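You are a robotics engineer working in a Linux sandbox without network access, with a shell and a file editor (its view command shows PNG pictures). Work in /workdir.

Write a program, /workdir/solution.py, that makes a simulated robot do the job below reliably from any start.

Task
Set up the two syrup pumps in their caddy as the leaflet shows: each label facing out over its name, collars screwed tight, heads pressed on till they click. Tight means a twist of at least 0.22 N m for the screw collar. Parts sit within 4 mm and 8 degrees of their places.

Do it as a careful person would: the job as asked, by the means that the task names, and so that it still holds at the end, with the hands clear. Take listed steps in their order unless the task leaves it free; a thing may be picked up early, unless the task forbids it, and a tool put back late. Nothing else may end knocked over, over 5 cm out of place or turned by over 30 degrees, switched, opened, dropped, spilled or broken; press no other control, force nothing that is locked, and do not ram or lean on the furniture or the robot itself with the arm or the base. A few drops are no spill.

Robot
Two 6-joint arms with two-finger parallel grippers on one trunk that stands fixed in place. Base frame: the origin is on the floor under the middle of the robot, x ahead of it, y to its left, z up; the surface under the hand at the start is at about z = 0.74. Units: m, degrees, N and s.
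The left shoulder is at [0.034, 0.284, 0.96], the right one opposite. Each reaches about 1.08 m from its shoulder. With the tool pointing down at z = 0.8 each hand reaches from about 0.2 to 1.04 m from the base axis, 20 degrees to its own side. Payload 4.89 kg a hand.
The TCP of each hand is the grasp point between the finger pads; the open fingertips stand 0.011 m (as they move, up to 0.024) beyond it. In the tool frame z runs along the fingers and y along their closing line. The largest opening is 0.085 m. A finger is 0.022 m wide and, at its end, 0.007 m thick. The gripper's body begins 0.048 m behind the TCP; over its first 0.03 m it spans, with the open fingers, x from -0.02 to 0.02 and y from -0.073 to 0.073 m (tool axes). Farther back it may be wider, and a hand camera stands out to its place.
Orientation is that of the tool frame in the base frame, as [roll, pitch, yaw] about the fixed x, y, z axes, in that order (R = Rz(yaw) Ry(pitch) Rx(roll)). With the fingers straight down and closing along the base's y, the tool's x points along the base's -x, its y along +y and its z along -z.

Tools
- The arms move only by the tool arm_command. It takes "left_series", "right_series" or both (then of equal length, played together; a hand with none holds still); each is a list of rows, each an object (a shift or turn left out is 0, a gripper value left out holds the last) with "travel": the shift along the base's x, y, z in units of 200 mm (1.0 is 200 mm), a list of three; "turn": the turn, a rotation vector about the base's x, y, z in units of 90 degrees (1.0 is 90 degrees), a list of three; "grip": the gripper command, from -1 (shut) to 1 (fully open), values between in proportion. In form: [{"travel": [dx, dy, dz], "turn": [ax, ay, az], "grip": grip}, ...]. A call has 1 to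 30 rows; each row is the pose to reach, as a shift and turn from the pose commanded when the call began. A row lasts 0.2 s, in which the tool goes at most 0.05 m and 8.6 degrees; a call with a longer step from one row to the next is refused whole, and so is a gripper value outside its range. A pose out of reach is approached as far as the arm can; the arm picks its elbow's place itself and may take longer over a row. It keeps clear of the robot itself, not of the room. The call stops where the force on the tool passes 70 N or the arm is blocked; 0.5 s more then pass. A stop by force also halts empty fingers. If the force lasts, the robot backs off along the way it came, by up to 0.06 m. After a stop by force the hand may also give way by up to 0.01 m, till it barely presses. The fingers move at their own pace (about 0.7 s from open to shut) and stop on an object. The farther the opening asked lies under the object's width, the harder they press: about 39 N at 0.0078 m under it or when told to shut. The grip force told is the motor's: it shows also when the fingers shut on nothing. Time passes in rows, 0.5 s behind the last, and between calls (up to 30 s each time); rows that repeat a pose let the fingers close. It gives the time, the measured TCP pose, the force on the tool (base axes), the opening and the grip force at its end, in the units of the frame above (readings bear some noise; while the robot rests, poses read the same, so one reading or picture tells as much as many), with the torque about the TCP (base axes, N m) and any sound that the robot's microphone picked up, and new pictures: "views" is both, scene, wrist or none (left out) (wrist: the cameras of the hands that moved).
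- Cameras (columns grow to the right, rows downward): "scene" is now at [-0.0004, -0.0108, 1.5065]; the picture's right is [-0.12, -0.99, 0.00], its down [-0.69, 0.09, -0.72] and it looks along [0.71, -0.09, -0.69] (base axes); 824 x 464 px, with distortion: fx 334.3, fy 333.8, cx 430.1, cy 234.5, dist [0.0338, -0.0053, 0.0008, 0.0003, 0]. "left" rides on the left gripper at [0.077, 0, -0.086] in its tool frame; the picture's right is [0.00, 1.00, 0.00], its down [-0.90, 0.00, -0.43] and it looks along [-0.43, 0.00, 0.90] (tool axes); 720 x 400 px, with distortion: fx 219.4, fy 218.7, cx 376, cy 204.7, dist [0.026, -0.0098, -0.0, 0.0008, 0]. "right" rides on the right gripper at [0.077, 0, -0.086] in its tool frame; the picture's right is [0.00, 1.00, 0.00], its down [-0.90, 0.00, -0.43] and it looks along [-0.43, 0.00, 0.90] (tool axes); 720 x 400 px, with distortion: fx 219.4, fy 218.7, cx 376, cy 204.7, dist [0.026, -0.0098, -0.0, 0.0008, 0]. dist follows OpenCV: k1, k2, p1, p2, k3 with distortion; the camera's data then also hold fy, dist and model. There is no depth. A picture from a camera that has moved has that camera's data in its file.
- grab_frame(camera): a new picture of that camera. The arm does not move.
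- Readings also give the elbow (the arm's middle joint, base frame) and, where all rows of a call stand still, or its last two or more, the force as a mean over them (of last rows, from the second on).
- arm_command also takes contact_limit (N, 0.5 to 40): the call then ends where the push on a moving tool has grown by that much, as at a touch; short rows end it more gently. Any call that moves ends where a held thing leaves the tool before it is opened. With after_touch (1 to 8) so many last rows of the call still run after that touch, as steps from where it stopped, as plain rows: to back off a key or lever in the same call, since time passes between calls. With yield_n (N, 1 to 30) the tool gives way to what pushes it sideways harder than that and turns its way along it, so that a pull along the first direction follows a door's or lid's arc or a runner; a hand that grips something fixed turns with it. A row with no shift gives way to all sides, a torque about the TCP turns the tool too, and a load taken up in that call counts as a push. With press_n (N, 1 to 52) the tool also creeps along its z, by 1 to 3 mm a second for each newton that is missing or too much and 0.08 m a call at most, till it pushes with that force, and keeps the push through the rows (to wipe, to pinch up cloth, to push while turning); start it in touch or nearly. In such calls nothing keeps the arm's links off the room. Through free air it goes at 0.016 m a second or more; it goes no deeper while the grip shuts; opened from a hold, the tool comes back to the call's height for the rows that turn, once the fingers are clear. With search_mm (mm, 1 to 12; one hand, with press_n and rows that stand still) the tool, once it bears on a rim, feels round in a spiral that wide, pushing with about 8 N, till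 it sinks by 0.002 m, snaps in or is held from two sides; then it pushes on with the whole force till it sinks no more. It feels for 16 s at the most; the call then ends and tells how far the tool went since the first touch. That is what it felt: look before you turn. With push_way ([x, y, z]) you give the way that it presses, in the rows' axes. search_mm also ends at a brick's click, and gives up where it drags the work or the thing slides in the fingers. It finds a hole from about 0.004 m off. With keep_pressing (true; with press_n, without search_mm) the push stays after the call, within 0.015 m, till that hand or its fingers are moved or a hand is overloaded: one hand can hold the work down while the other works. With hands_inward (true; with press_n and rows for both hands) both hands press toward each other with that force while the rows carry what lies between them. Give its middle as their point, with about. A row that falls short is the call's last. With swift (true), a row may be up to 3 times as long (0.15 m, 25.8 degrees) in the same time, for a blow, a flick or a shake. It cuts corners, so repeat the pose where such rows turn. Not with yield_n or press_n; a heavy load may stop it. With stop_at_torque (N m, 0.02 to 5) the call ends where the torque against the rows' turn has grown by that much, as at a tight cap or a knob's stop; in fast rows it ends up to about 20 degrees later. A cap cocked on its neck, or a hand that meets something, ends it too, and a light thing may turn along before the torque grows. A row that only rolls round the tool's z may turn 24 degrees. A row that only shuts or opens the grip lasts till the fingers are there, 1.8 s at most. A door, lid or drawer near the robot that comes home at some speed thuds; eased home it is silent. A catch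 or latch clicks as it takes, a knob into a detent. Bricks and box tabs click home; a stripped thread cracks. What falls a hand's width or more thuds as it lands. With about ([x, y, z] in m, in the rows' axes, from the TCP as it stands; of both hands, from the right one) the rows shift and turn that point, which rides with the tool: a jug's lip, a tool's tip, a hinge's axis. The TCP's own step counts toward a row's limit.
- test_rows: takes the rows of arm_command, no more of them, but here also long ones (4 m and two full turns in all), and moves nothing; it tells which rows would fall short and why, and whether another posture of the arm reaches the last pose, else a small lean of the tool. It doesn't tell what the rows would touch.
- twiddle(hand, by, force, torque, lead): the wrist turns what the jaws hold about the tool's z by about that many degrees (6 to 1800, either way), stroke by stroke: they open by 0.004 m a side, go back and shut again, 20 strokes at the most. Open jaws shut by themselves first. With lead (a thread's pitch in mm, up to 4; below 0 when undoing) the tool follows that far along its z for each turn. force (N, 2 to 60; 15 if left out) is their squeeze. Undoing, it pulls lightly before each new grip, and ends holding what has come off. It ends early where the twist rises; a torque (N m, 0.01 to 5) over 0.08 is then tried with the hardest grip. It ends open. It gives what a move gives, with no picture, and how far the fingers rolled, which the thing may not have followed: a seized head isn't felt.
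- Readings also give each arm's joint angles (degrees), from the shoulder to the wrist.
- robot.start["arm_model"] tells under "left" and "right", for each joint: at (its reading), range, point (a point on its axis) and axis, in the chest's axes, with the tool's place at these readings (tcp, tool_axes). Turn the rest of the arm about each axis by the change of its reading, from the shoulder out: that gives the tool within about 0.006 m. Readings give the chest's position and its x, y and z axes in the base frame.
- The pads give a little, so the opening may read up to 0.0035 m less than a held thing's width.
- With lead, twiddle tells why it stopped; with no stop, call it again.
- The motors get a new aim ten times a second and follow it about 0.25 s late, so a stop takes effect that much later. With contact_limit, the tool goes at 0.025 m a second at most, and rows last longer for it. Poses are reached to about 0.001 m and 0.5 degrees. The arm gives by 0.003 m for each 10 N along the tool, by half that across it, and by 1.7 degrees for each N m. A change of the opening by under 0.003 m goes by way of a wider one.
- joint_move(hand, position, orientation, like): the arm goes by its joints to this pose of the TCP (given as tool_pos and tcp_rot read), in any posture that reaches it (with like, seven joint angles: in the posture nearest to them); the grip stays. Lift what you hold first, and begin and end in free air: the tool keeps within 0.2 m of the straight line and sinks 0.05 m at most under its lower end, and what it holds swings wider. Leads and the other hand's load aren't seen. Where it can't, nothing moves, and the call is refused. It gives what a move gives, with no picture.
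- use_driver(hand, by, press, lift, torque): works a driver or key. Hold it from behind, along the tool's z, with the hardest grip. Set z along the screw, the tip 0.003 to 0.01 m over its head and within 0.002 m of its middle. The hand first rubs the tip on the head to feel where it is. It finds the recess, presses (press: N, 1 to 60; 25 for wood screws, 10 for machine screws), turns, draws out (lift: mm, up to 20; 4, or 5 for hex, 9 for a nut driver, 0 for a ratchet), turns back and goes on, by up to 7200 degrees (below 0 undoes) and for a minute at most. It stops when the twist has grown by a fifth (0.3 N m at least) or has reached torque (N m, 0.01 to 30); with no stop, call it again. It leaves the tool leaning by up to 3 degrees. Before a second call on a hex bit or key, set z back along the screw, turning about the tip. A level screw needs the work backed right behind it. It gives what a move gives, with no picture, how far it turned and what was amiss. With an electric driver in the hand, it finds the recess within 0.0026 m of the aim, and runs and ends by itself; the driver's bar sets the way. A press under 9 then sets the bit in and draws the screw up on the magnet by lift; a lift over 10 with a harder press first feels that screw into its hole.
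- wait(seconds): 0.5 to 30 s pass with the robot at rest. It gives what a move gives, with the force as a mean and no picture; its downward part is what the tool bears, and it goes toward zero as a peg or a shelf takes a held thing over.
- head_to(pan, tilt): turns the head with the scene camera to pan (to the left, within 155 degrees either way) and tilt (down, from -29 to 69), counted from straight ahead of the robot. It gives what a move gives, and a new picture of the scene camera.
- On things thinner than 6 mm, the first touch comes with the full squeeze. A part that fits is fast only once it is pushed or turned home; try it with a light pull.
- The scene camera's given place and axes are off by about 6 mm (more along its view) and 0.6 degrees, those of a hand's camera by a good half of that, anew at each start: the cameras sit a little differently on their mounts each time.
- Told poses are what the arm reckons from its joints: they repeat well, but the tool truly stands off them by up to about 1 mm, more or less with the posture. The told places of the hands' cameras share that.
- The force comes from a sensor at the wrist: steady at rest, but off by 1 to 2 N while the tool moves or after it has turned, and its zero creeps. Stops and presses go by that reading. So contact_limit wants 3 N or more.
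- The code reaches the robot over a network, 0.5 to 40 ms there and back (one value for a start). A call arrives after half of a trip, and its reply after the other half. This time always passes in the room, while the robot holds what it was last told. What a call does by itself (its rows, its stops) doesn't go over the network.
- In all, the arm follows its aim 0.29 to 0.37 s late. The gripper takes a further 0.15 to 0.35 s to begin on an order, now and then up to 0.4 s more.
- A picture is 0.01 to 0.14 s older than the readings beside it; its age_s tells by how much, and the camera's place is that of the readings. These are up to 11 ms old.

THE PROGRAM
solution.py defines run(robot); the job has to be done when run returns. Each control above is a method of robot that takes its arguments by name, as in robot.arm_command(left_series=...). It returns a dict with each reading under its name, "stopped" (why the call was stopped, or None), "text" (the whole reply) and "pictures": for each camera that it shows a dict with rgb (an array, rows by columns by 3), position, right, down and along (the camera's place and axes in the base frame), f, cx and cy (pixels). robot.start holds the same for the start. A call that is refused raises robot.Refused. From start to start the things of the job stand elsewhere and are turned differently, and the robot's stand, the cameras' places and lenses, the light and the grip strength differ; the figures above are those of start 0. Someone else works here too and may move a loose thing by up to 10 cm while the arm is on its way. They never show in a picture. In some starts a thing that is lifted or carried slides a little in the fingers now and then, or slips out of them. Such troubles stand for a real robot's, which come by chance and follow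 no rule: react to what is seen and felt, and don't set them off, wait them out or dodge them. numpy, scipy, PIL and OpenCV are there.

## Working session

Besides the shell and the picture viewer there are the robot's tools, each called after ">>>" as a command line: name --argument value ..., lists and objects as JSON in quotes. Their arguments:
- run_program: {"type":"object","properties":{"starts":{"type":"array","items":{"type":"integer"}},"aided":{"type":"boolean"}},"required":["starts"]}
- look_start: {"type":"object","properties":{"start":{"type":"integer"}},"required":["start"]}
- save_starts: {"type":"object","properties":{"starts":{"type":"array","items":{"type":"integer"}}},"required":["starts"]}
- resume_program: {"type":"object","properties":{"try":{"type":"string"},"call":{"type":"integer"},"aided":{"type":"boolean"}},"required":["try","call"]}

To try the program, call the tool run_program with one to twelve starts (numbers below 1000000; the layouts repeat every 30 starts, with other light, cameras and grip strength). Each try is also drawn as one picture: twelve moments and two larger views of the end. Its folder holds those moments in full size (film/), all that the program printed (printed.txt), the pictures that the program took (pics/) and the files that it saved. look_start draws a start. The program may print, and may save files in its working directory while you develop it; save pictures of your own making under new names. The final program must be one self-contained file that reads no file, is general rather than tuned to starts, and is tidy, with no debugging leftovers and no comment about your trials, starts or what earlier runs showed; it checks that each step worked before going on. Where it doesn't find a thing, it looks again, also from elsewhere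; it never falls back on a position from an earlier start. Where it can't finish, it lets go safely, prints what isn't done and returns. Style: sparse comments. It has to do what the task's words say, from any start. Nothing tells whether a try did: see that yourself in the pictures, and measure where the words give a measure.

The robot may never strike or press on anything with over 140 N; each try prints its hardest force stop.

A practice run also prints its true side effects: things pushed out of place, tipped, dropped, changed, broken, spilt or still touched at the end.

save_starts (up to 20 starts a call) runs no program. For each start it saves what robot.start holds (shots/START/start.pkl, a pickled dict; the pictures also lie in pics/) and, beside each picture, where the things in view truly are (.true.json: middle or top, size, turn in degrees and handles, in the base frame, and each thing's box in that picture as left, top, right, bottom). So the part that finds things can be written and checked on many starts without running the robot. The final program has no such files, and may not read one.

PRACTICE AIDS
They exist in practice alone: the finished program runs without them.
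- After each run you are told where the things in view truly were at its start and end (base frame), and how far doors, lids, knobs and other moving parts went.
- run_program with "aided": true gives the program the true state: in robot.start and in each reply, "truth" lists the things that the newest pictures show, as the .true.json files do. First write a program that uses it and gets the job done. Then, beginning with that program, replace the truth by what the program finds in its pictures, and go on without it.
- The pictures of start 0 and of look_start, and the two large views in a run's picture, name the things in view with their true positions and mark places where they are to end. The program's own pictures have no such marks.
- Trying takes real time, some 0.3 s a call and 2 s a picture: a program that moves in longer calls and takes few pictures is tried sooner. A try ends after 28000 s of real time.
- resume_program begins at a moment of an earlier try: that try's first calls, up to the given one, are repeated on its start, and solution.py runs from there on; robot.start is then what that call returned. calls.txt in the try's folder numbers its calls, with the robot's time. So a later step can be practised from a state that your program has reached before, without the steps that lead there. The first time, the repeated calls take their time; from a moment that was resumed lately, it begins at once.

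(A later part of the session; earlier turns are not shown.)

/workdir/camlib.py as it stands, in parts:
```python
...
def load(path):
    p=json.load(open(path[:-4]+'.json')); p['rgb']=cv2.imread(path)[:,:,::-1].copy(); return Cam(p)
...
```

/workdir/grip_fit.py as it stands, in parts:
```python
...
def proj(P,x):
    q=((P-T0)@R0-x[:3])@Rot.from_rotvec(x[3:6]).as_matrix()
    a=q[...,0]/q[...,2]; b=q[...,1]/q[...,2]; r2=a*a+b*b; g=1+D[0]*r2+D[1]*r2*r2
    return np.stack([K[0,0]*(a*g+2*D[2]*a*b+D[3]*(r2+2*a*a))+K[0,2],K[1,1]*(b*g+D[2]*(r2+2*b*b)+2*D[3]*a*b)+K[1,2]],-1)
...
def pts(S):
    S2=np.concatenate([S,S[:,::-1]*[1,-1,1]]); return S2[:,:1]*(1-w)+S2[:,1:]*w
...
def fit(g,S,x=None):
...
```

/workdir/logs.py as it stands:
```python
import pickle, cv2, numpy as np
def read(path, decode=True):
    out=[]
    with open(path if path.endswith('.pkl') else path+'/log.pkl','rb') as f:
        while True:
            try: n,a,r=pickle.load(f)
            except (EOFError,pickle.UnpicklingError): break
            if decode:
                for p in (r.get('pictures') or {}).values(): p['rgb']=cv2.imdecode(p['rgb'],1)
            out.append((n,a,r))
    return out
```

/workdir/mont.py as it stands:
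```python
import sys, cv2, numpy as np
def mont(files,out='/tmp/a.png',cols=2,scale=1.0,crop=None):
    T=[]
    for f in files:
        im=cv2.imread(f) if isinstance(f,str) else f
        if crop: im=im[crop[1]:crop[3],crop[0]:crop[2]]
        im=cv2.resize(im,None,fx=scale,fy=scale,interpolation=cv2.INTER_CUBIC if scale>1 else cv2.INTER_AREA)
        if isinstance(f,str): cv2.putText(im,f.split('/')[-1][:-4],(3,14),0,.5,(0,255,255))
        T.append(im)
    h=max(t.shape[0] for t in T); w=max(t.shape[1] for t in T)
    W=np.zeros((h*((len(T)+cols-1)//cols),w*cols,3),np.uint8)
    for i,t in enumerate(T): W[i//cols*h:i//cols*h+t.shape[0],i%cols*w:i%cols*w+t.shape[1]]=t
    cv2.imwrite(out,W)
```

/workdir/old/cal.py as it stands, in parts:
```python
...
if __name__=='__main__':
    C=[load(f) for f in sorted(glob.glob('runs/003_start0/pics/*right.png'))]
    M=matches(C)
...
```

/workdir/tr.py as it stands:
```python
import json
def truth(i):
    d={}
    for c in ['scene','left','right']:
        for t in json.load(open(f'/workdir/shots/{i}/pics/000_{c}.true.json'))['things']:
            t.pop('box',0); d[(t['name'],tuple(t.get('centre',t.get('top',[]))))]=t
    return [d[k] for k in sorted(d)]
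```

>>> run_program --starts '[51,52,53,54,55,56,57,58,59]' --aided true

```text
start 51: the program ran to its end; ended at 50 s after 18 calls; force stops 0; side effects: none; picture: runs/013_start51/film.png
truly, at the start (base frame, m): syrup caddy middle [0.776, -0.02, 0.762], turned 5.0 degrees; drip catcher middle [0.567, 0.045, 0.748], turned -17.0 degrees; lime syrup bottle middle [0.653, -0.213, 0.806], turned 20.0 degrees; pump barrel middle [0.806, -0.134, 0.753], turned 46.0 degrees; pump plunger middle [0.622, 0.19, 0.792], turned -96.0 degrees; mango syrup bottle middle [0.546, -0.109, 0.806], turned -36.0 degrees; pump barrel middle [0.808, 0.19, 0.75], turned 40.0 degrees; pump plunger middle [0.561, 0.197, 0.792], turned -96.0 degrees; screw collar middle [0.519, -0.363, 0.756], turned 178.0 degrees; pump head middle [0.524, -0.221, 0.752], turned 89.0 degrees; screw collar middle [0.757, -0.276, 0.756], turned -175.0 degrees; pump head middle [0.67, -0.357, 0.752], turned 163.0 degrees; drying stand middle [0.653, 0.187, 0.803], turned -96.0 degrees; red tape gun middle [0.674, 0.369, 0.769], turned 10.0 degrees; coffee press middle [0.555, -0.525, 0.757], turned -90.0 degrees; blue brewing cup middle [0.67, -0.525, 0.77], turned -90.0 degrees
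truly, at the end (base frame, m): syrup caddy middle [0.776, -0.02, 0.762], turned 5.0 degrees; drip catcher middle [0.567, 0.045, 0.748], turned -17.0 degrees; lime syrup bottle middle [0.653, -0.213, 0.806], turned 20.0 degrees; pump barrel middle [0.806, -0.134, 0.753], turned 46.0 degrees; pump plunger middle [0.622, 0.19, 0.792], turned -96.0 degrees; mango syrup bottle middle [0.546, -0.109, 0.806], turned -36.0 degrees; pump barrel middle [0.808, 0.19, 0.75], turned 40.0 degrees; pump plunger middle [0.561, 0.197, 0.792], turned -96.0 degrees; screw collar middle [0.519, -0.363, 0.756], turned 178.0 degrees; pump head middle [0.524, -0.221, 0.752], turned 89.0 degrees; screw collar middle [0.757, -0.276, 0.756], turned -175.0 degrees; pump head middle [0.67, -0.357, 0.752], turned 163.0 degrees; coffee press middle [0.555, -0.525, 0.757], turned -90.0 degrees; brown carton back bottom flap middle [0.556, 0.6, 0.751], turned to 0.0 degrees (shut 90.0, open 0.0); brown carton right bottom flap middle [0.56, 0.57, 0.744], turned to -0.0 degrees (shut 90.0, open 0.0); red filter lid middle [0.56, -0.62, 0.753], turned -90.0 degrees
truly, parts that move: brown carton back bottom flap turns from 90 (shut) to 0 (open) degrees: 0 at the start, 0 to 0 on the way, 0 at the end; brown carton right bottom flap turns from 90 (shut) to 0 (open) degrees: -0 at the start, -0 to -0 on the way, -0 at the end; brown carton back wall turns from 90 (shut) to 0 (open) degrees: 178 at the start, 178 to 178 on the way, 178 at the end; brown carton right wall turns from 90 (shut) to 0 (open) degrees: 2 at the start, 2 to 2 on the way, 2 at the end; brown carton right top flap turns from 90 (shut) to 0 (open) degrees: -0 at the start, -0 to -0 on the way, -0 at the end; brown carton back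 top flap turns from 90 (shut) to 0 (open) degrees: 0 at the start, 0 to 0 on the way, 0 at the end

start 52: the program ran to its end; ended at 51 s after 18 calls; force stops 0; side effects: none; picture: runs/013_start52/film.png
truly, at the start (base frame, m): syrup caddy middle [0.819, -0.074, 0.762], turned -46.0 degrees; drip catcher middle [0.561, 0.006, 0.748], turned -108.0 degrees; lime syrup bottle middle [0.814, -0.27, 0.806], turned -71.0 degrees; pump barrel middle [0.678, 0.055, 0.75], turned -79.0 degrees; pump plunger middle [0.676, 0.146, 0.792], turned -91.0 degrees; mango syrup bottle middle [0.927, -0.363, 0.806], turned -40.0 degrees; pump barrel middle [0.746, 0.237, 0.75], turned -72.0 degrees; pump plunger middle [0.614, 0.148, 0.792], turned -91.0 degrees; screw collar middle [0.559, -0.204, 0.756], turned -75.0 degrees; pump head middle [0.649, -0.235, 0.752], turned 16.0 degrees; screw collar middle [0.745, -0.342, 0.756], turned 90.0 degrees; pump head middle [0.657, -0.36, 0.752], turned 116.0 degrees; red tape gun middle [0.724, 0.369, 0.769], turned 10.0 degrees; drying stand middle [0.707, 0.146, 0.803], turned -91.0 degrees; brown carton right wall middle [0.7, 0.57, 0.744], turned to 2.0 degrees (shut 90.0, open 0.0); brown carton right bottom flap middle [0.61, 0.57, 0.744], turned to -0.0 degrees (shut 90.0, open 0.0)
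truly, at the end (base frame, m): syrup caddy middle [0.819, -0.074, 0.762], turned -46.0 degrees; drip catcher middle [0.561, 0.006, 0.748], turned -108.0 degrees; lime syrup bottle middle [0.814, -0.27, 0.806], turned -71.0 degrees; pump barrel middle [0.678, 0.055, 0.75], turned -79.0 degrees; pump plunger middle [0.676, 0.146, 0.792], turned -91.0 degrees; mango syrup bottle middle [0.927, -0.363, 0.806], turned -40.0 degrees; pump barrel middle [0.746, 0.237, 0.75], turned -72.0 degrees; pump plunger middle [0.614, 0.148, 0.792], turned -91.0 degrees; screw collar middle [0.559, -0.204, 0.756], turned -75.0 degrees; pump head middle [0.649, -0.235, 0.752], turned 16.0 degrees; screw collar middle [0.745, -0.342, 0.756], turned 90.0 degrees; pump head middle [0.657, -0.36, 0.752], turned 116.0 degrees; coffee press middle [0.605, -0.525, 0.757], turned -90.0 degrees; brown carton back bottom flap middle [0.606, 0.6, 0.751], turned to 0.0 degrees (shut 90.0, open 0.0); brown carton right bottom flap middle [0.61, 0.57, 0.744], turned to -0.0 degrees (shut 90.0, open 0.0); red filter lid middle [0.61, -0.62, 0.753], turned -90.0 degrees
truly, parts that move: brown carton right wall turns from 90 (shut) to 0 (open) degrees: 2 at the start, 2 to 2 on the way, 2 at the end; brown carton right bottom flap turns from 90 (shut) to 0 (open) degrees: -0 at the start, -0 to -0 on the way, -0 at the end; brown carton back bottom flap turns from 90 (shut) to 0 (open) degrees: 0 at the start, 0 to 0 on the way, 0 at the end; brown carton front bottom flap turns from 90 (shut) to 0 (open) degrees: 0 at the start, 0 to 0 on the way, 0 at the end; brown carton right top flap turns from 90 (shut) to 0 (open) degrees: -0 at the start, -0 to -0 on the way, -0 at the end; brown carton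 back top flap turns from 90 (shut) to 0 (open) degrees: 0 at the start, 0 to 0 on the way, 0 at the end

start 53: the program ran to its end; ended at 50 s after 18 calls; force stops 0; side effects: none; picture: runs/013_start53/film.png
truly, at the start (base frame, m): syrup caddy middle [0.767, -0.032, 0.762], turned -86.0 degrees; drip catcher middle [0.643, -0.08, 0.748], turned 95.0 degrees; lime syrup bottle middle [0.91, 0.003, 0.806], turned 102.0 degrees; pump barrel middle [0.871, 0.269, 0.75], turned 75.0 degrees; pump plunger middle [0.718, 0.177, 0.792], turned -84.0 degrees; mango syrup bottle middle [0.929, 0.165, 0.806], turned -95.0 degrees; pump barrel middle [0.564, 0.175, 0.75], turned -153.0 degrees; pump plunger middle [0.656, 0.171, 0.792], turned -84.0 degrees; screw collar middle [0.642, 0.084, 0.756], turned -147.0 degrees; pump head middle [0.669, -0.262, 0.752], turned 64.0 degrees; screw collar middle [0.759, -0.317, 0.756], turned -144.0 degrees; pump head middle [0.867, -0.281, 0.752], turned 126.0 degrees; red tape gun middle [0.724, 0.419, 0.769], turned 10.0 degrees; drying stand middle [0.748, 0.18, 0.803], turned -84.0 degrees; brown carton right bottom flap middle [0.61, 0.62, 0.744], turned to -0.0 degrees (shut 90.0, open 0.0); coffee press middle [0.605, -0.475, 0.757], turned -90.0 degrees
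truly, at the end (base frame, m): syrup caddy middle [0.767, -0.032, 0.762], turned -86.0 degrees; drip catcher middle [0.643, -0.08, 0.748], turned 95.0 degrees; lime syrup bottle middle [0.91, 0.003, 0.806], turned 102.0 degrees; pump barrel middle [0.871, 0.269, 0.75], turned 75.0 degrees; pump plunger middle [0.718, 0.177, 0.792], turned -84.0 degrees; mango syrup bottle middle [0.929, 0.165, 0.806], turned -95.0 degrees; pump barrel middle [0.564, 0.175, 0.75], turned -153.0 degrees; pump plunger middle [0.656, 0.171, 0.792], turned -84.0 degrees; screw collar middle [0.642, 0.084, 0.756], turned -147.0 degrees; pump head middle [0.669, -0.262, 0.752], turned 64.0 degrees; screw collar middle [0.759, -0.317, 0.756], turned -144.0 degrees; pump head middle [0.867, -0.281, 0.752], turned 126.0 degrees; red filter lid middle [0.61, -0.57, 0.753], turned -90.0 degrees; coffee press middle [0.605, -0.475, 0.757], turned -90.0 degrees; brown carton back bottom flap middle [0.606, 0.65, 0.751], turned to 0.0 degrees (shut 90.0, open 0.0); brown carton right bottom flap middle [0.61, 0.62, 0.744], turned to -0.0 degrees (shut 90.0, open 0.0)
truly, parts that move: brown carton right bottom flap turns from 90 (shut) to 0 (open) degrees: -0 at the start, -0 to -0 on the way, -0 at the end; brown carton back bottom flap turns from 90 (shut) to 0 (open) degrees: 0 at the start, 0 to 0 on the way, 0 at the end; brown carton right top flap turns from 90 (shut) to 0 (open) degrees: -0 at the start, -0 to -0 on the way, -0 at the end; brown carton right wall turns from 90 (shut) to 0 (open) degrees: 2 at the start, 2 to 2 on the way, 2 at the end

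start 54: the program ran to its end; ended at 50 s after 18 calls; force stops 0; side effects: none; picture: runs/013_start54/film.png
truly, at the start (base frame, m): syrup caddy middle [0.768, -0.073, 0.762], turned 55.0 degrees; drip catcher middle [0.578, -0.049, 0.748], turned -61.0 degrees; lime syrup bottle middle [0.755, -0.295, 0.806], turned -59.0 degrees; pump barrel middle [0.722, 0.068, 0.753], turned -71.0 degrees; pump plunger middle [0.718, 0.11, 0.792], turned -87.0 degrees; mango syrup bottle middle [0.856, -0.381, 0.806], turned -51.0 degrees; pump barrel middle [0.809, 0.211, 0.75], turned -93.0 degrees; pump plunger middle [0.656, 0.106, 0.792], turned -87.0 degrees; screw collar middle [0.842, -0.278, 0.756], turned -108.0 degrees; pump head middle [0.613, -0.235, 0.752], turned -92.0 degrees; screw collar middle [0.578, -0.316, 0.756], turned -68.0 degrees; pump head middle [0.693, -0.378, 0.752], turned 72.0 degrees; red tape gun middle [0.674, 0.369, 0.769], turned 10.0 degrees; drying stand middle [0.749, 0.111, 0.803], turned -87.0 degrees; brown carton right wall middle [0.65, 0.57, 0.744], turned to 2.0 degrees (shut 90.0, open 0.0); brown carton right bottom flap middle [0.56, 0.57, 0.744], turned to -0.0 degrees (shut 90.0, open 0.0)
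truly, at the end (base frame, m): syrup caddy middle [0.768, -0.073, 0.762], turned 55.0 degrees; drip catcher middle [0.578, -0.049, 0.748], turned -61.0 degrees; lime syrup bottle middle [0.755, -0.295, 0.806], turned -59.0 degrees; pump barrel middle [0.722, 0.068, 0.753], turned -71.0 degrees; pump plunger middle [0.718, 0.11, 0.792], turned -87.0 degrees; mango syrup bottle middle [0.856, -0.381, 0.806], turned -51.0 degrees; pump barrel middle [0.809, 0.211, 0.75], turned -93.0 degrees; pump plunger middle [0.656, 0.106, 0.792], turned -87.0 degrees; screw collar middle [0.842, -0.278, 0.756], turned -108.0 degrees; pump head middle [0.613, -0.235, 0.752], turned -92.0 degrees; screw collar middle [0.578, -0.316, 0.756], turned -68.0 degrees; pump head middle [0.693, -0.378, 0.752], turned 72.0 degrees; coffee press middle [0.555, -0.525, 0.757], turned -90.0 degrees; brown carton back bottom flap middle [0.556, 0.6, 0.751], turned to 0.0 degrees (shut 90.0, open 0.0); brown carton right bottom flap middle [0.56, 0.57, 0.744], turned to -0.0 degrees (shut 90.0, open 0.0); red filter lid middle [0.56, -0.62, 0.753], turned -90.0 degrees
truly, parts that move: brown carton right wall turns from 90 (shut) to 0 (open) degrees: 2 at the start, 2 to 2 on the way, 2 at the end; brown carton right bottom flap turns from 90 (shut) to 0 (open) degrees: -0 at the start, -0 to -0 on the way, -0 at the end; brown carton back bottom flap turns from 90 (shut) to 0 (open) degrees: 0 at the start, 0 to 0 on the way, 0 at the end; brown carton back wall turns from 90 (shut) to 0 (open) degrees: 178 at the start, 178 to 178 on the way, 178 at the end; brown carton right top flap turns from 90 (shut) to 0 (open) degrees: -0 at the start, -0 to -0 on the way, -0 at the end; brown carton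 back top flap turns from 90 (shut) to 0 (open) degrees: 0 at the start, 0 to 0 on the way, 0 at the end

start 55: the program ran to its end; ended at 50 s after 18 calls; force stops 0; side effects: none; picture: runs/013_start55/film.png
truly, at the start (base frame, m): syrup caddy middle [0.718, -0.05, 0.762], turned -91.0 degrees; drip catcher middle [0.549, -0.083, 0.748], turned -172.0 degrees; lime syrup bottle middle [0.655, -0.272, 0.806], turned -63.0 degrees; pump barrel middle [0.875, 0.136, 0.75], turned 7.0 degrees; pump plunger middle [0.637, 0.147, 0.792], turned -77.0 degrees; mango syrup bottle middle [0.851, -0.063, 0.806], turned -106.0 degrees; pump barrel middle [0.669, 0.214, 0.75], turned -91.0 degrees; pump plunger middle [0.577, 0.133, 0.792], turned -77.0 degrees; screw collar middle [0.594, -0.178, 0.756], turned 87.0 degrees; pump head middle [0.561, -0.329, 0.752], turned -21.0 degrees; screw collar middle [0.847, -0.214, 0.756], turned -14.0 degrees; pump head middle [0.776, -0.333, 0.752], turned 62.0 degrees; drying stand middle [0.668, 0.153, 0.803], turned -77.0 degrees; blue brewing cup middle [0.67, -0.475, 0.77], turned -90.0 degrees; red tape gun middle [0.674, 0.419, 0.769], turned 10.0 degrees; coffee press middle [0.555, -0.475, 0.757], turned -90.0 degrees
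truly, at the end (base frame, m): syrup caddy middle [0.718, -0.05, 0.762], turned -91.0 degrees; drip catcher middle [0.549, -0.083, 0.748], turned -172.0 degrees; lime syrup bottle middle [0.655, -0.272, 0.806], turned -63.0 degrees; pump barrel middle [0.875, 0.136, 0.75], turned 7.0 degrees; pump plunger middle [0.637, 0.147, 0.792], turned -77.0 degrees; mango syrup bottle middle [0.851, -0.063, 0.806], turned -106.0 degrees; pump barrel middle [0.669, 0.214, 0.75], turned -91.0 degrees; pump plunger middle [0.577, 0.133, 0.792], turned -77.0 degrees; screw collar middle [0.594, -0.178, 0.756], turned 87.0 degrees; pump head middle [0.561, -0.329, 0.752], turned -21.0 degrees; screw collar middle [0.847, -0.214, 0.756], turned -14.0 degrees; pump head middle [0.776, -0.333, 0.752], turned 62.0 degrees; red filter lid middle [0.56, -0.57, 0.753], turned -90.0 degrees; coffee press middle [0.555, -0.475, 0.757], turned -90.0 degrees; brown carton back bottom flap middle [0.556, 0.65, 0.751], turned to 0.0 degrees (shut 90.0, open 0.0); brown carton right bottom flap middle [0.56, 0.62, 0.744], turned to -0.0 degrees (shut 90.0, open 0.0)
truly, parts that move: brown carton back bottom flap turns from 90 (shut) to 0 (open) degrees: 0 at the start, 0 to 0 on the way, 0 at the end; brown carton right bottom flap turns from 90 (shut) to 0 (open) degrees: -0 at the start, -0 to -0 on the way, -0 at the end; brown carton right wall turns from 90 (shut) to 0 (open) degrees: 2 at the start, 2 to 2 on the way, 2 at the end

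start 56: the program ran to its end; ended at 50 s after 18 calls; force stops 0; side effects: none; picture: runs/013_start56/film.png
truly, at the start (base frame, m): syrup caddy middle [0.823, -0.063, 0.762], turned 51.0 degrees; drip catcher middle [0.626, 0.037, 0.748], turned -106.0 degrees; lime syrup bottle middle [0.792, -0.385, 0.806], turned 150.0 degrees; pump barrel middle [0.86, 0.268, 0.75], turned 119.0 degrees; pump plunger middle [0.738, 0.188, 0.792], turned -84.0 degrees; mango syrup bottle middle [0.947, -0.271, 0.806], turned 179.0 degrees; pump barrel middle [0.668, 0.253, 0.75], turned -50.0 degrees; pump plunger middle [0.676, 0.181, 0.792], turned -84.0 degrees; screw collar middle [0.723, 0.099, 0.756], turned 161.0 degrees; pump head middle [0.702, -0.248, 0.752], turned 147.0 degrees; screw collar middle [0.689, -0.331, 0.756], turned -143.0 degrees; pump head middle [0.611, -0.309, 0.752], turned -16.0 degrees; coffee press middle [0.655, -0.475, 0.757], turned -90.0 degrees; blue brewing cup middle [0.77, -0.475, 0.77], turned -90.0 degrees; red tape gun middle [0.774, 0.419, 0.769], turned 10.0 degrees; drying stand middle [0.768, 0.191, 0.803], turned -84.0 degrees
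truly, at the end (base frame, m): syrup caddy middle [0.823, -0.063, 0.762], turned 51.0 degrees; drip catcher middle [0.626, 0.037, 0.748], turned -106.0 degrees; lime syrup bottle middle [0.792, -0.385, 0.806], turned 150.0 degrees; pump barrel middle [0.86, 0.268, 0.75], turned 119.0 degrees; pump plunger middle [0.738, 0.188, 0.792], turned -84.0 degrees; mango syrup bottle middle [0.947, -0.271, 0.806], turned 179.0 degrees; pump barrel middle [0.668, 0.253, 0.75], turned -50.0 degrees; pump plunger middle [0.676, 0.181, 0.792], turned -84.0 degrees; screw collar middle [0.723, 0.099, 0.756], turned 161.0 degrees; pump head middle [0.702, -0.248, 0.752], turned 147.0 degrees; screw collar middle [0.689, -0.331, 0.756], turned -143.0 degrees; pump head middle [0.611, -0.309, 0.752], turned -16.0 degrees; red filter lid middle [0.66, -0.57, 0.753], turned -90.0 degrees; coffee press middle [0.655, -0.475, 0.757], turned -90.0 degrees; brown carton back bottom flap middle [0.656, 0.65, 0.751], turned to 0.0 degrees (shut 90.0, open 0.0); brown carton right bottom flap middle [0.66, 0.62, 0.744], turned to -0.0 degrees (shut 90.0, open 0.0)
truly, parts that move: brown carton back bottom flap turns from 90 (shut) to 0 (open) degrees: 0 at the start, 0 to 0 on the way, 0 at the end; brown carton right bottom flap turns from 90 (shut) to 0 (open) degrees: -0 at the start, -0 to -0 on the way, -0 at the end; brown carton right top flap turns from 90 (shut) to 0 (open) degrees: -0 at the start, -0 to -0 on the way, -0 at the end; brown carton back top flap turns from 90 (shut) to 0 (open) degrees: 0 at the start, 0 to 0 on the way, 0 at the end; brown carton right wall turns from 90 (shut) to 0 (open) degrees: 2 at the start, 2 to 2 on the way, 2 at the end

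start 57: the program ran to its end; ended at 50 s after 18 calls; force stops 0; side effects: none; picture: runs/013_start57/film.png
truly, at the start (base frame, m): syrup caddy middle [0.77, -0.007, 0.762], turned -80.0 degrees; drip catcher middle [0.695, -0.297, 0.748], turned 168.0 degrees; lime syrup bottle middle [0.832, -0.314, 0.806], turned -59.0 degrees; pump barrel middle [0.906, 0.045, 0.75], turned -8.0 degrees; pump plunger middle [0.751, 0.218, 0.792], turned -89.0 degrees; mango syrup bottle middle [0.824, -0.175, 0.806], turned 75.0 degrees; pump barrel middle [0.669, 0.312, 0.75], turned 125.0 degrees; pump plunger middle [0.689, 0.217, 0.792], turned -89.0 degrees; screw collar middle [0.681, -0.183, 0.756], turned 115.0 degrees; pump head middle [0.582, -0.202, 0.752], turned 61.0 degrees; screw collar middle [0.908, -0.076, 0.756], turned -90.0 degrees; pump head middle [0.909, -0.161, 0.752], turned -176.0 degrees; drying stand middle [0.782, 0.218, 0.803], turned -89.0 degrees; red tape gun middle [0.724, 0.419, 0.769], turned 10.0 degrees; coffee press middle [0.605, -0.475, 0.757], turned -90.0 degrees; blue brewing cup middle [0.72, -0.475, 0.77], turned -90.0 degrees
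truly, at the end (base frame, m): syrup caddy middle [0.77, -0.007, 0.762], turned -80.0 degrees; drip catcher middle [0.695, -0.297, 0.748], turned 168.0 degrees; lime syrup bottle middle [0.832, -0.314, 0.806], turned -59.0 degrees; pump barrel middle [0.906, 0.045, 0.75], turned -8.0 degrees; pump plunger middle [0.751, 0.218, 0.792], turned -89.0 degrees; mango syrup bottle middle [0.824, -0.175, 0.806], turned 75.0 degrees; pump barrel middle [0.669, 0.312, 0.75], turned 125.0 degrees; pump plunger middle [0.689, 0.217, 0.792], turned -89.0 degrees; screw collar middle [0.681, -0.183, 0.756], turned 115.0 degrees; pump head middle [0.582, -0.202, 0.752], turned 61.0 degrees; screw collar middle [0.908, -0.076, 0.756], turned -90.0 degrees; pump head middle [0.909, -0.161, 0.752], turned -176.0 degrees; red filter lid middle [0.61, -0.57, 0.753], turned -90.0 degrees; coffee press middle [0.605, -0.475, 0.757], turned -90.0 degrees; brown carton back bottom flap middle [0.606, 0.65, 0.751], turned to 0.0 degrees (shut 90.0, open 0.0); brown carton right bottom flap middle [0.61, 0.62, 0.744], turned to -0.0 degrees (shut 90.0, open 0.0)
truly, parts that move: brown carton back bottom flap turns from 90 (shut) to 0 (open) degrees: 0 at the start, 0 to 0 on the way, 0 at the end; brown carton right bottom flap turns from 90 (shut) to 0 (open) degrees: -0 at the start, -0 to -0 on the way, -0 at the end; brown carton back top flap turns from 90 (shut) to 0 (open) degrees: 0 at the start, 0 to 0 on the way, 0 at the end; brown carton right top flap turns from 90 (shut) to 0 (open) degrees: -0 at the start, -0 to -0 on the way, -0 at the end; brown carton right wall turns from 90 (shut) to 0 (open) degrees: 2 at the start, 2 to 2 on the way, 2 at the end

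start 58: the program ran to its end; ended at 52 s after 18 calls; force stops 0; side effects: none; picture: runs/013_start58/film.png
truly, at the start (base frame, m): syrup caddy middle [0.807, 0.003, 0.762], turned -89.0 degrees; drip catcher middle [0.645, -0.022, 0.748], turned -115.0 degrees; lime syrup bottle middle [0.943, -0.305, 0.806], turned -116.0 degrees; pump barrel middle [0.889, 0.148, 0.75], turned 92.0 degrees; pump plunger middle [0.756, 0.251, 0.792], turned -71.0 degrees; mango syrup bottle middle [0.902, -0.181, 0.806], turned 62.0 degrees; pump barrel middle [0.638, 0.288, 0.75], turned 19.0 degrees; pump plunger middle [0.698, 0.231, 0.792], turned -71.0 degrees; screw collar middle [0.79, -0.213, 0.756], turned -133.0 degrees; pump head middle [0.73, -0.141, 0.752], turned -97.0 degrees; screw collar middle [0.98, -0.025, 0.756], turned 53.0 degrees; pump head middle [0.65, -0.226, 0.752], turned -156.0 degrees; drying stand middle [0.785, 0.262, 0.803], turned -71.0 degrees
truly, at the end (base frame, m): syrup caddy middle [0.807, 0.003, 0.762], turned -89.0 degrees; drip catcher middle [0.645, -0.022, 0.748], turned -115.0 degrees; lime syrup bottle middle [0.943, -0.305, 0.806], turned -116.0 degrees; pump barrel middle [0.889, 0.148, 0.75], turned 92.0 degrees; pump plunger middle [0.756, 0.251, 0.792], turned -71.0 degrees; mango syrup bottle middle [0.902, -0.181, 0.806], turned 62.0 degrees; pump barrel middle [0.638, 0.288, 0.75], turned 19.0 degrees; pump plunger middle [0.698, 0.231, 0.792], turned -71.0 degrees; screw collar middle [0.79, -0.213, 0.756], turned -133.0 degrees; pump head middle [0.73, -0.141, 0.752], turned -97.0 degrees; screw collar middle [0.98, -0.025, 0.756], turned 53.0 degrees; pump head middle [0.65,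 -0.226, 0.752], turned -156.0 degrees; red filter lid middle [0.66, -0.52, 0.753], turned -90.0 degrees; gold filter saucer middle [0.675, -0.629, 0.751], turned -82.0 degrees; coffee press middle [0.655, -0.425, 0.757], turned -90.0 degrees; brown carton right bottom flap middle [0.66, 0.67, 0.744], turned to -0.0 degrees (shut 90.0, open 0.0)
truly, parts that move: brown carton right bottom flap turns from 90 (shut) to 0 (open) degrees: -0 at the start, -0 to -0 on the way, -0 at the end; brown carton back bottom flap turns from 90 (shut) to 0 (open) degrees: 0 at the start, 0 to 0 on the way, 0 at the end; brown carton right top flap turns from 90 (shut) to 0 (open) degrees: -0 at the start, -0 to -0 on the way, -0 at the end; brown carton right wall turns from 90 (shut) to 0 (open) degrees: 2 at the start, 2 to 2 on the way, 2 at the end

start 59: the program ran to its end; ended at 50 s after 18 calls; force stops 0; side effects: none; picture: runs/013_start59/film.png
truly, at the start (base frame, m): syrup caddy middle [0.876, -0.044, 0.762], turned -37.0 degrees; drip catcher middle [0.664, -0.121, 0.748], turned -61.0 degrees; lime syrup bottle middle [0.892, -0.275, 0.806], turned -51.0 degrees; pump barrel middle [0.864, 0.258, 0.75], turned 90.0 degrees; pump plunger middle [0.793, 0.129, 0.792], turned -85.0 degrees; mango syrup bottle middle [0.998, -0.347, 0.806], turned 22.0 degrees; pump barrel middle [0.757, 0.194, 0.75], turned -99.0 degrees; pump plunger middle [0.731, 0.123, 0.792], turned -85.0 degrees; screw collar middle [0.673, 0.024, 0.756], turned 3.0 degrees; pump head middle [0.748, -0.254, 0.752], turned 93.0 degrees; screw collar middle [0.8, -0.356, 0.756], turned -53.0 degrees; pump head middle [0.642, -0.273, 0.752], turned -8.0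 degrees; red tape gun middle [0.774, 0.369, 0.769], turned 10.0 degrees; drying stand middle [0.824, 0.132, 0.803], turned -85.0 degrees; brown carton right bottom flap middle [0.66, 0.57, 0.744], turned to -0.0 degrees (shut 90.0, open 0.0); brown carton right wall middle [0.75, 0.57, 0.744], turned to 2.0 degrees (shut 90.0, open 0.0)
truly, at the end (base frame, m): syrup caddy middle [0.876, -0.044, 0.762], turned -37.0 degrees; drip catcher middle [0.664, -0.121, 0.748], turned -61.0 degrees; lime syrup bottle middle [0.892, -0.275, 0.806], turned -51.0 degrees; pump barrel middle [0.864, 0.258, 0.75], turned 90.0 degrees; pump plunger middle [0.793, 0.129, 0.792], turned -85.0 degrees; mango syrup bottle middle [0.998, -0.347, 0.806], turned 22.0 degrees; pump barrel middle [0.757, 0.194, 0.75], turned -99.0 degrees; pump plunger middle [0.731, 0.123, 0.792], turned -85.0 degrees; screw collar middle [0.673, 0.024, 0.756], turned 3.0 degrees; pump head middle [0.748, -0.254, 0.752], turned 93.0 degrees; screw collar middle [0.8, -0.356, 0.756], turned -53.0 degrees; pump head middle [0.642, -0.273, 0.752], turned -8.0 degrees; coffee press middle [0.655, -0.525, 0.757], turned -90.0 degrees; brown carton back bottom flap middle [0.656, 0.6, 0.751], turned to 0.0 degrees (shut 90.0, open 0.0); brown carton right bottom flap middle [0.66, 0.57, 0.744], turned to -0.0 degrees (shut 90.0, open 0.0); red filter lid middle [0.66, -0.62, 0.753], turned -90.0 degrees
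truly, parts that move: brown carton right bottom flap turns from 90 (shut) to 0 (open) degrees: -0 at the start, -0 to -0 on the way, -0 at the end; brown carton right wall turns from 90 (shut) to 0 (open) degrees: 2 at the start, 2 to 2 on the way, 2 at the end; brown carton back bottom flap turns from 90 (shut) to 0 (open) degrees: 0 at the start, 0 to 0 on the way, 0 at the end; brown carton right top flap turns from 90 (shut) to 0 (open) degrees: -0 at the start, -0 to -0 on the way, -0 at the end; brown carton back top flap turns from 90 (shut) to 0 (open) degrees: 0 at the start, 0 to 0 on the way, 0 at the end
```

```bash
cd /workdir && cat >> logs.py <<'E'
import glob
def survey(i):
    n=i if i<12 else i+30
    return read(glob.glob(f'/workdir/runs/01[123]_start{n}')[0])
E
python -c "
from logs import *
exec(open('src/a_geometry.py').read())
np.set_printoptions(precision=2,suppress=True,linewidth=200)
for i in (2,15):
  L=survey(i)
  for n,a,r in L:
    for h,p in r['pictures'].items():
      if h=='scene': continue
      R=Rotation.from_euler('xyz',r[h+'_tcp_rot'],degrees=True).as_matrix()
      C=np.array([p['right'],p['down'],p['along']]).T
      R0=np.array([[0,1,0],[-.9026,0,-.4305],[-.4305,0,.9026]]).T
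      print(h[0],R.T@(p['position']-r[h+'_tool_pos'])*1000, Rotation.from_matrix(R0.T@R.T@C).as_rotvec(degrees=True),p['age_s'])
" | head -18; df -h /workdir | tail -1; du -sh runs
```

```text
r [ 77.4    0.65 -85.8 ] [-0.    0.02 -0.16] 0.03
l [ 76.25  -0.6  -86.03] [ 0.06  0.01 -0.13] 0.02
r [ 77.1   0.5 -85.7] [-0.01 -0.01 -0.17] 0.047
r [ 77.1    0.25 -85.8 ] [ 0.01 -0.01 -0.18] 0.022
r [ 76.47   0.43 -85.63] [ 0.06  0.09 -0.12] 0.043
r [ 77.39   0.48 -85.84] [-0.01  0.05 -0.15] 0.043
r [ 76.38   0.04 -85.9 ] [ 0.05  0.03 -0.14] 0.024
r [ 76.74   0.42 -85.51] [-0.    0.1  -0.15] 0.034
r [ 77.05   0.79 -85.47] [-0.01  0.01 -0.18] 0.035
l [ 76.2   -0.55 -86.1 ] [ 0.01 -0.05 -0.15] 0.016
l [ 76.4  -0.7 -85.8] [-0.05  0.03 -0.08] 0.014
l [ 75.93   0.37 -85.94] [-0.05  0.05 -0.15] 0.034
l [ 76.35  -0.71 -86.11] [ 0.03  0.08 -0.14] 0.045
l [ 76.71   0.77 -85.59] [ 0.02  0.07 -0.1 ] 0.036
l [ 75.96   0.53 -85.85] [ 0.03  0.11 -0.15] 0.045
l [ 76.25  -0.86 -85.97] [-0.03 -0.02 -0.12] 0.023
r [ 77.5   0.  -85.6] [ 0.02  0.01 -0.05] 0.098
l [ 75.   -0.1 -85.2] [ 0.06 -0.03 -0.07] 0.127
/dev/vda        252G  2.2G   80G   3% /
634M	runs
```

```bash
cd /workdir && python -c "
import numpy as np
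np.set_printoptions(precision=2,suppress=True,linewidth=200)
d=np.load('grip_fit.npz'); print(d['S'].reshape(-1,6)*1000); print(d['X'].mean(0)*1000,d['X'].std(0)*1000)
from tr import truth
for i in range(0,30):
    print(i,[(t['name'][:8],t['centre'],t.get('yaw'),t.get('tilt')) for t in truth(i) if 'leaflet' in t['name']],end=' ')
from logs import *
print()
for i in (0,2,5,9,17,22):
  L=survey(i)
  for h in ('right','left'):
    o=[]
    for n,a,r in L[1:]:
      if h in r['pictures']:
        im=r['pictures'][h]['rgb']; o.append((int(np.percentile(im[...,1],99.7)),int(np.median(im[370:395,350:400,1])),int(im[...,1].mean())))
    f=im.reshape(-1,3).astype(float); m=(np.ptp(f,axis=1)<.25*f.max(1))&(f[:,1]>70)&(f[:,1]<190)
    print(i,h[0],o,np.median(f[m]/f[m].mean(1,keepdims=True),0))
"
```

```text
[[ 10.81  43.01   7.21  10.58  48.07   7.72]
 [ -5.43  42.64  10.98   7.44  42.53  10.57]
 [-10.94  42.49 -21.65 -11.51  42.9    9.82]
 [  7.26  55.55  -2.41   7.16  55.64 -19.85]
 [ 16.43  21.78 -58.11  16.33  30.25 -48.21]
 [ 17.09  38.28 -57.01  16.8   32.9  -63.39]
 [-11.78  60.91 -47.31 -10.54  61.36 -37.98]
 [ 12.04  73.5  -40.98  12.1   70.99 -60.11]
 [ 10.02   6.12 -48.95   9.87  10.16 -48.45]
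 [ 10.79  -1.19 -51.23   9.73   2.66 -49.93]
 [  7.13  60.8  -31.54   7.02  65.59 -33.17]]
[ 0.33  0.1   0.2   0.01  0.93 -0.85  0.02] [2.17 1.99 3.84 2.89 3.36 3.29 0.96]
0 [] 1 [] 2 [] 3 [] 4 [] 5 [] 6 [] 7 [] 8 [] 9 [] 10 [] 11 [] 12 [] 13 [] 14 [] 15 [] 16 [] 17 [] 18 [] 19 [] 20 [] 21 [] 22 [] 23 [] 24 [] 25 [] 26 [] 27 [] 28 [] 29 [] 
0 r [(255, 29, 107), (255, 28, 114), (255, 34, 111), (255, 26, 127), (255, 38, 138), (255, 35, 119), (255, 26, 129)] [0.97 1.03 1.  ]
0 l [(239, 26, 96), (223, 23, 91), (233, 39, 90), (255, 19, 107), (242, 38, 116), (222, 42, 108), (255, 27, 132)] [0.97 1.03 1.  ]
2 r [(255, 29, 128), (255, 29, 136), (255, 45, 137), (255, 22, 128), (255, 42, 145), (255, 46, 141), (255, 24, 141)] [1.03 1.02 0.95]
2 l [(243, 25, 113), (250, 26, 119), (255, 40, 115), (243, 19, 113), (221, 29, 109), (237, 43, 122), (237, 22, 116)] [1.   1.03 0.97]
5 r [(247, 22, 98), (235, 19, 97), (255, 22, 101), (245, 21, 113), (233, 27, 118), (230, 21, 98), (255, 23, 122)] [1.   1.02 0.98]
5 l [(223, 70, 95), (223, 164, 97), (215, 96, 85), (210, 154, 102), (245, 20, 107), (226, 111, 109), (219, 136, 113)] [0.97 1.01 1.01]
9 r [(247, 25, 102), (230, 21, 97), (252, 30, 101), (247, 19, 110), (249, 34, 129), (246, 33, 113), (248, 19, 113)] [1.04 1.03 0.92]
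9 l [(243, 25, 101), (249, 25, 106), (255, 42, 106), (252, 21, 115), (254, 39, 124), (255, 46, 121), (255, 31, 142)] [1.08 1.02 0.9 ]
17 r [(255, 28, 101), (255, 27, 106), (255, 29, 100), (255, 25, 117), (255, 33, 125), (246, 27, 102), (255, 24, 116)] [1.03 1.02 0.94]
17 l [(255, 97, 109), (255, 169, 100), (255, 47, 92), (249, 99, 114), (255, 127, 128), (254, 123, 116), (255, 150, 122)] [0.97 1.05 0.98]
22 r [(218, 20, 92), (234, 22, 102), (223, 21, 98), (206, 17, 101), (225, 30, 123), (216, 24, 100), (245, 19, 108)] [0.99 1.03 0.98]
22 l [(255, 34, 126), (245, 27, 111), (255, 55, 113), (248, 24, 116), (255, 43, 123), (255, 66, 147), (255, 29, 135)] [1.   1.03 0.97]
```

```bash
cd /workdir && python -c "
from logs import *; from mont import *
import grip_fit as G
d=np.load('grip_fit.npz'); S=d['S']
ims=[]
np.set_printoptions(precision=2,suppress=True,linewidth=200)
for i,h in ((5,'left'),(17,'left'),(22,'right'),(9,'right')):
    L=survey(i); A=np.array([r['pictures'][h]['rgb'] for n,a,r in L if h in r['pictures']]).astype(np.float32)
    m=A.mean(0); x,Q,Nn,ok,e=G.fit(m.mean(2),S); print(x*1000,np.median(np.abs(e[ok])),ok.mean())
    m=m.astype(np.uint8)[:,:,::-1].copy()
    for u in G.proj(G.pts(S),x).reshape(-1,2): cv2.circle(m,(int(round(u[0])),int(round(u[1]))),1,(0,0,255),-1)
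    ims.append(m[200:])
mont(ims,'/tmp/a.png',2)
for i in range(30):
    L=[l for l in read(glob.glob(f'runs/01[123]_start{i if i<12 else i+30}')[0],False)]
    print(i,{(t['name'][:6],tuple(t['centre']),t.get('yaw')) for l in L for t in l[2].get('truth',[]) if 'leaflet' in t['name'] and 'syrup' in t['name']},end=' ')
" | tail -5
```

```text
[ 3.7  -4.31  3.2  -2.24  2.71 -1.07  0.76] 0.10095745730850997 0.7272727272727273
[ 0.38 -1.64  4.15 -1.88  2.11  3.47 -0.56] 0.12286781751700701 0.7337662337662337
[ 0.59  0.73  0.4   4.9  -0.48  8.48  0.26] 0.10067760866534631 0.8961038961038961
[ 3.19 -1.35 -0.5   5.22  7.38 -4.28  1.32] 0.11345722415499201 0.8571428571428571
0 {('syrup ', (1.171, 0.023, 0.873), -90.0)} 1 {('syrup ', (1.086, 0.042, 0.873), -88.0)} 2 {('syrup ', (1.077, -0.047, 0.873), -92.0)} 3 {('syrup ', (1.129, 0.095, 0.873), -93.0)} 4 {('syrup ', (1.086, 0.067, 0.873), -91.0)} 5 {('syrup ', (1.067, -0.044, 0.873), -94.0)} 6 {('syrup ', (1.032, -0.1, 0.873), -89.0)} 7 {('syrup ', (1.081, 0.033, 0.873), -93.0)} 8 {('syrup ', (1.136, -0.031, 0.873), -90.0)} 9 {('syrup ', (1.129, -0.03, 0.873), -90.0)} 10 {('syrup ', (1.083, -0.074, 0.873), -90.0)} 11 {('syrup ', (1.07, -0.023, 0.873), -90.0)} 12 {('syrup ', (1.082, 0.051, 0.873), -89.0)} 13 {('syrup ', (1.137, -0.006, 0.873), -90.0)} 14 {('syrup ', (1.088, -0.041, 0.873), -91.0)} 15 {('syrup ', (1.11, 0.012, 0.873), -91.0)} 16 {('syrup ', (1.091, -0.025, 0.873), -91.0)} 17 {('syrup ', (1.13, 0.068, 0.873), -87.0)} 18 {('syrup ', (1.086, -0.172, 0.873), -90.0)} 19 {('syrup ', (1.084, -0.03, 0.873), -88.0)} 20 {('syrup ', (1.079, 0.02, 0.873), -90.0)} 21 {('syrup ', (1.011, -0.119, 0.873), -96.0)} 22 {('syrup ', (1.082, 0.015, 0.873), -90.0)} 23 {('syrup ', (1.087, -0.045, 0.873), -92.0)} 24 {('syrup ', (1.024, -0.081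, 0.873), -88.0)} 25 {('syrup ', (1.04, 0.031, 0.873), -91.0)} 26 {('syrup ', (1.117, -0.138, 0.873), -96.0)} 27 {('syrup ', (1.077, -0.015, 0.873), -92.0)} 28 {('syrup ', (1.135, 0.081, 0.873), -92.0)} 29 {('syrup ', (1.115, -0.008, 0.873), -92.0)} 
```

View /tmp/a.png

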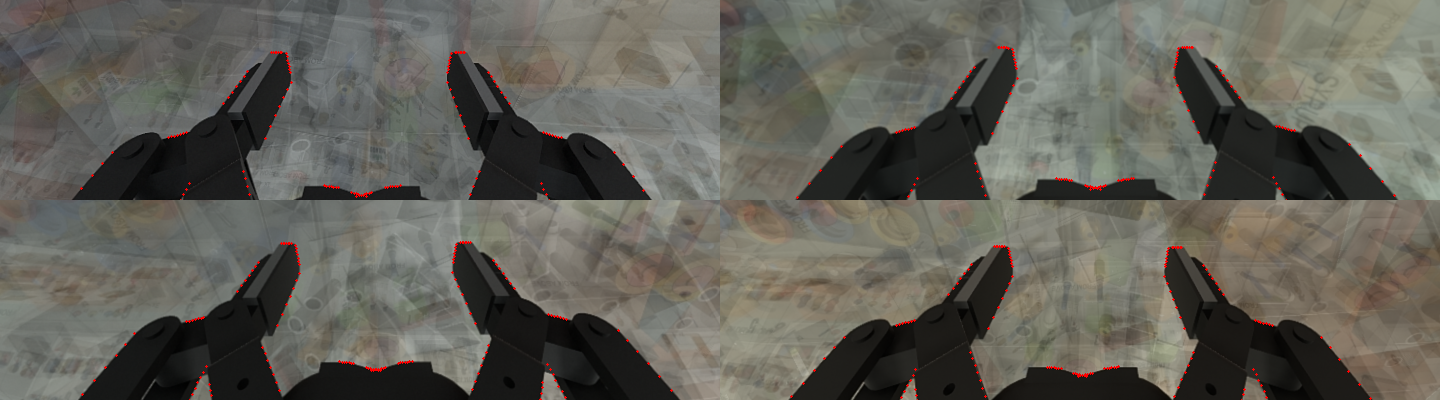

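```bash
cd /workdir && ls runs/00[3-8]_start0/pics/*.png | tr '\n' ' ' | sed 's#runs/##g; s#_start0/pics##g'; python -c "
from mont import *; import glob
f=sorted(glob.glob('runs/003_start0/pics/*t.png'))[2:]
mont(f[:8],'/tmp/a.png',2,1.0,(0,0,720,330))"
```

```text
003/000_left.png 003/000_right.png 003/000_scene.png 003/002_right.png 003/003_right.png 003/005_right.png 003/006_right.png 003/007_right.png 003/009_right.png 003/011_right.png 003/013_right.png 003/014_right.png 003/016_right.png 003/018_right.png 003/020_right.png 003/022_right.png 003/025_right.png 003/027_right.png 003/031_left.png 003/033_left.png 003/035_left.png 004/000_left.png 004/000_right.png 004/000_scene.png 004/004_right.png 004/008_right.png 004/013_scene.png 004/016_right.png 004/020_scene.png 004/024_right.png 004/025_scene.png 004/029_right.png 004/031_right.png 004/033_right.png 004/035_scene.png 004/036_right.png 004/036_scene.png 004/037_scene.png 004/038_right.png 004/038_scene.png 004/039_scene.png 004/041_right.png 004/042_scene.png 004/046_right.png 004/047_right.png 004/049_scene.png 005/035_right.png 005/039_scene.png 005/040_right.png 005/041_scene.png 005/042_right.png 005/044_scene.png 005/046_right.png 005/047_scene.png 005/050_right.png 005/051_right.png 005/054_scene.png 005/055_right.png 005/056_scene.png 005/057_right.png 005/058_scene.png 005/060_right.png 005/061_scene.png 005/064_right.png 005/067_right.png 005/068_scene.png 006/071_right.png 006/074_right.png 006/075_scene.png 006/078_scene.png 006/081_scene.png 006/084_scene.png 006/087_scene.png 006/089_right.png 006/092_right.png 006/094_scene.png 007/099_right.png 007/100_scene.png 007/102_scene.png 007/118_scene.png 007/120_right.png 007/121_scene.png 007/133_scene.png 008/098_right.png 008/100_scene.png 008/116_scene.png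 008/118_right.png 008/119_scene.png 
```

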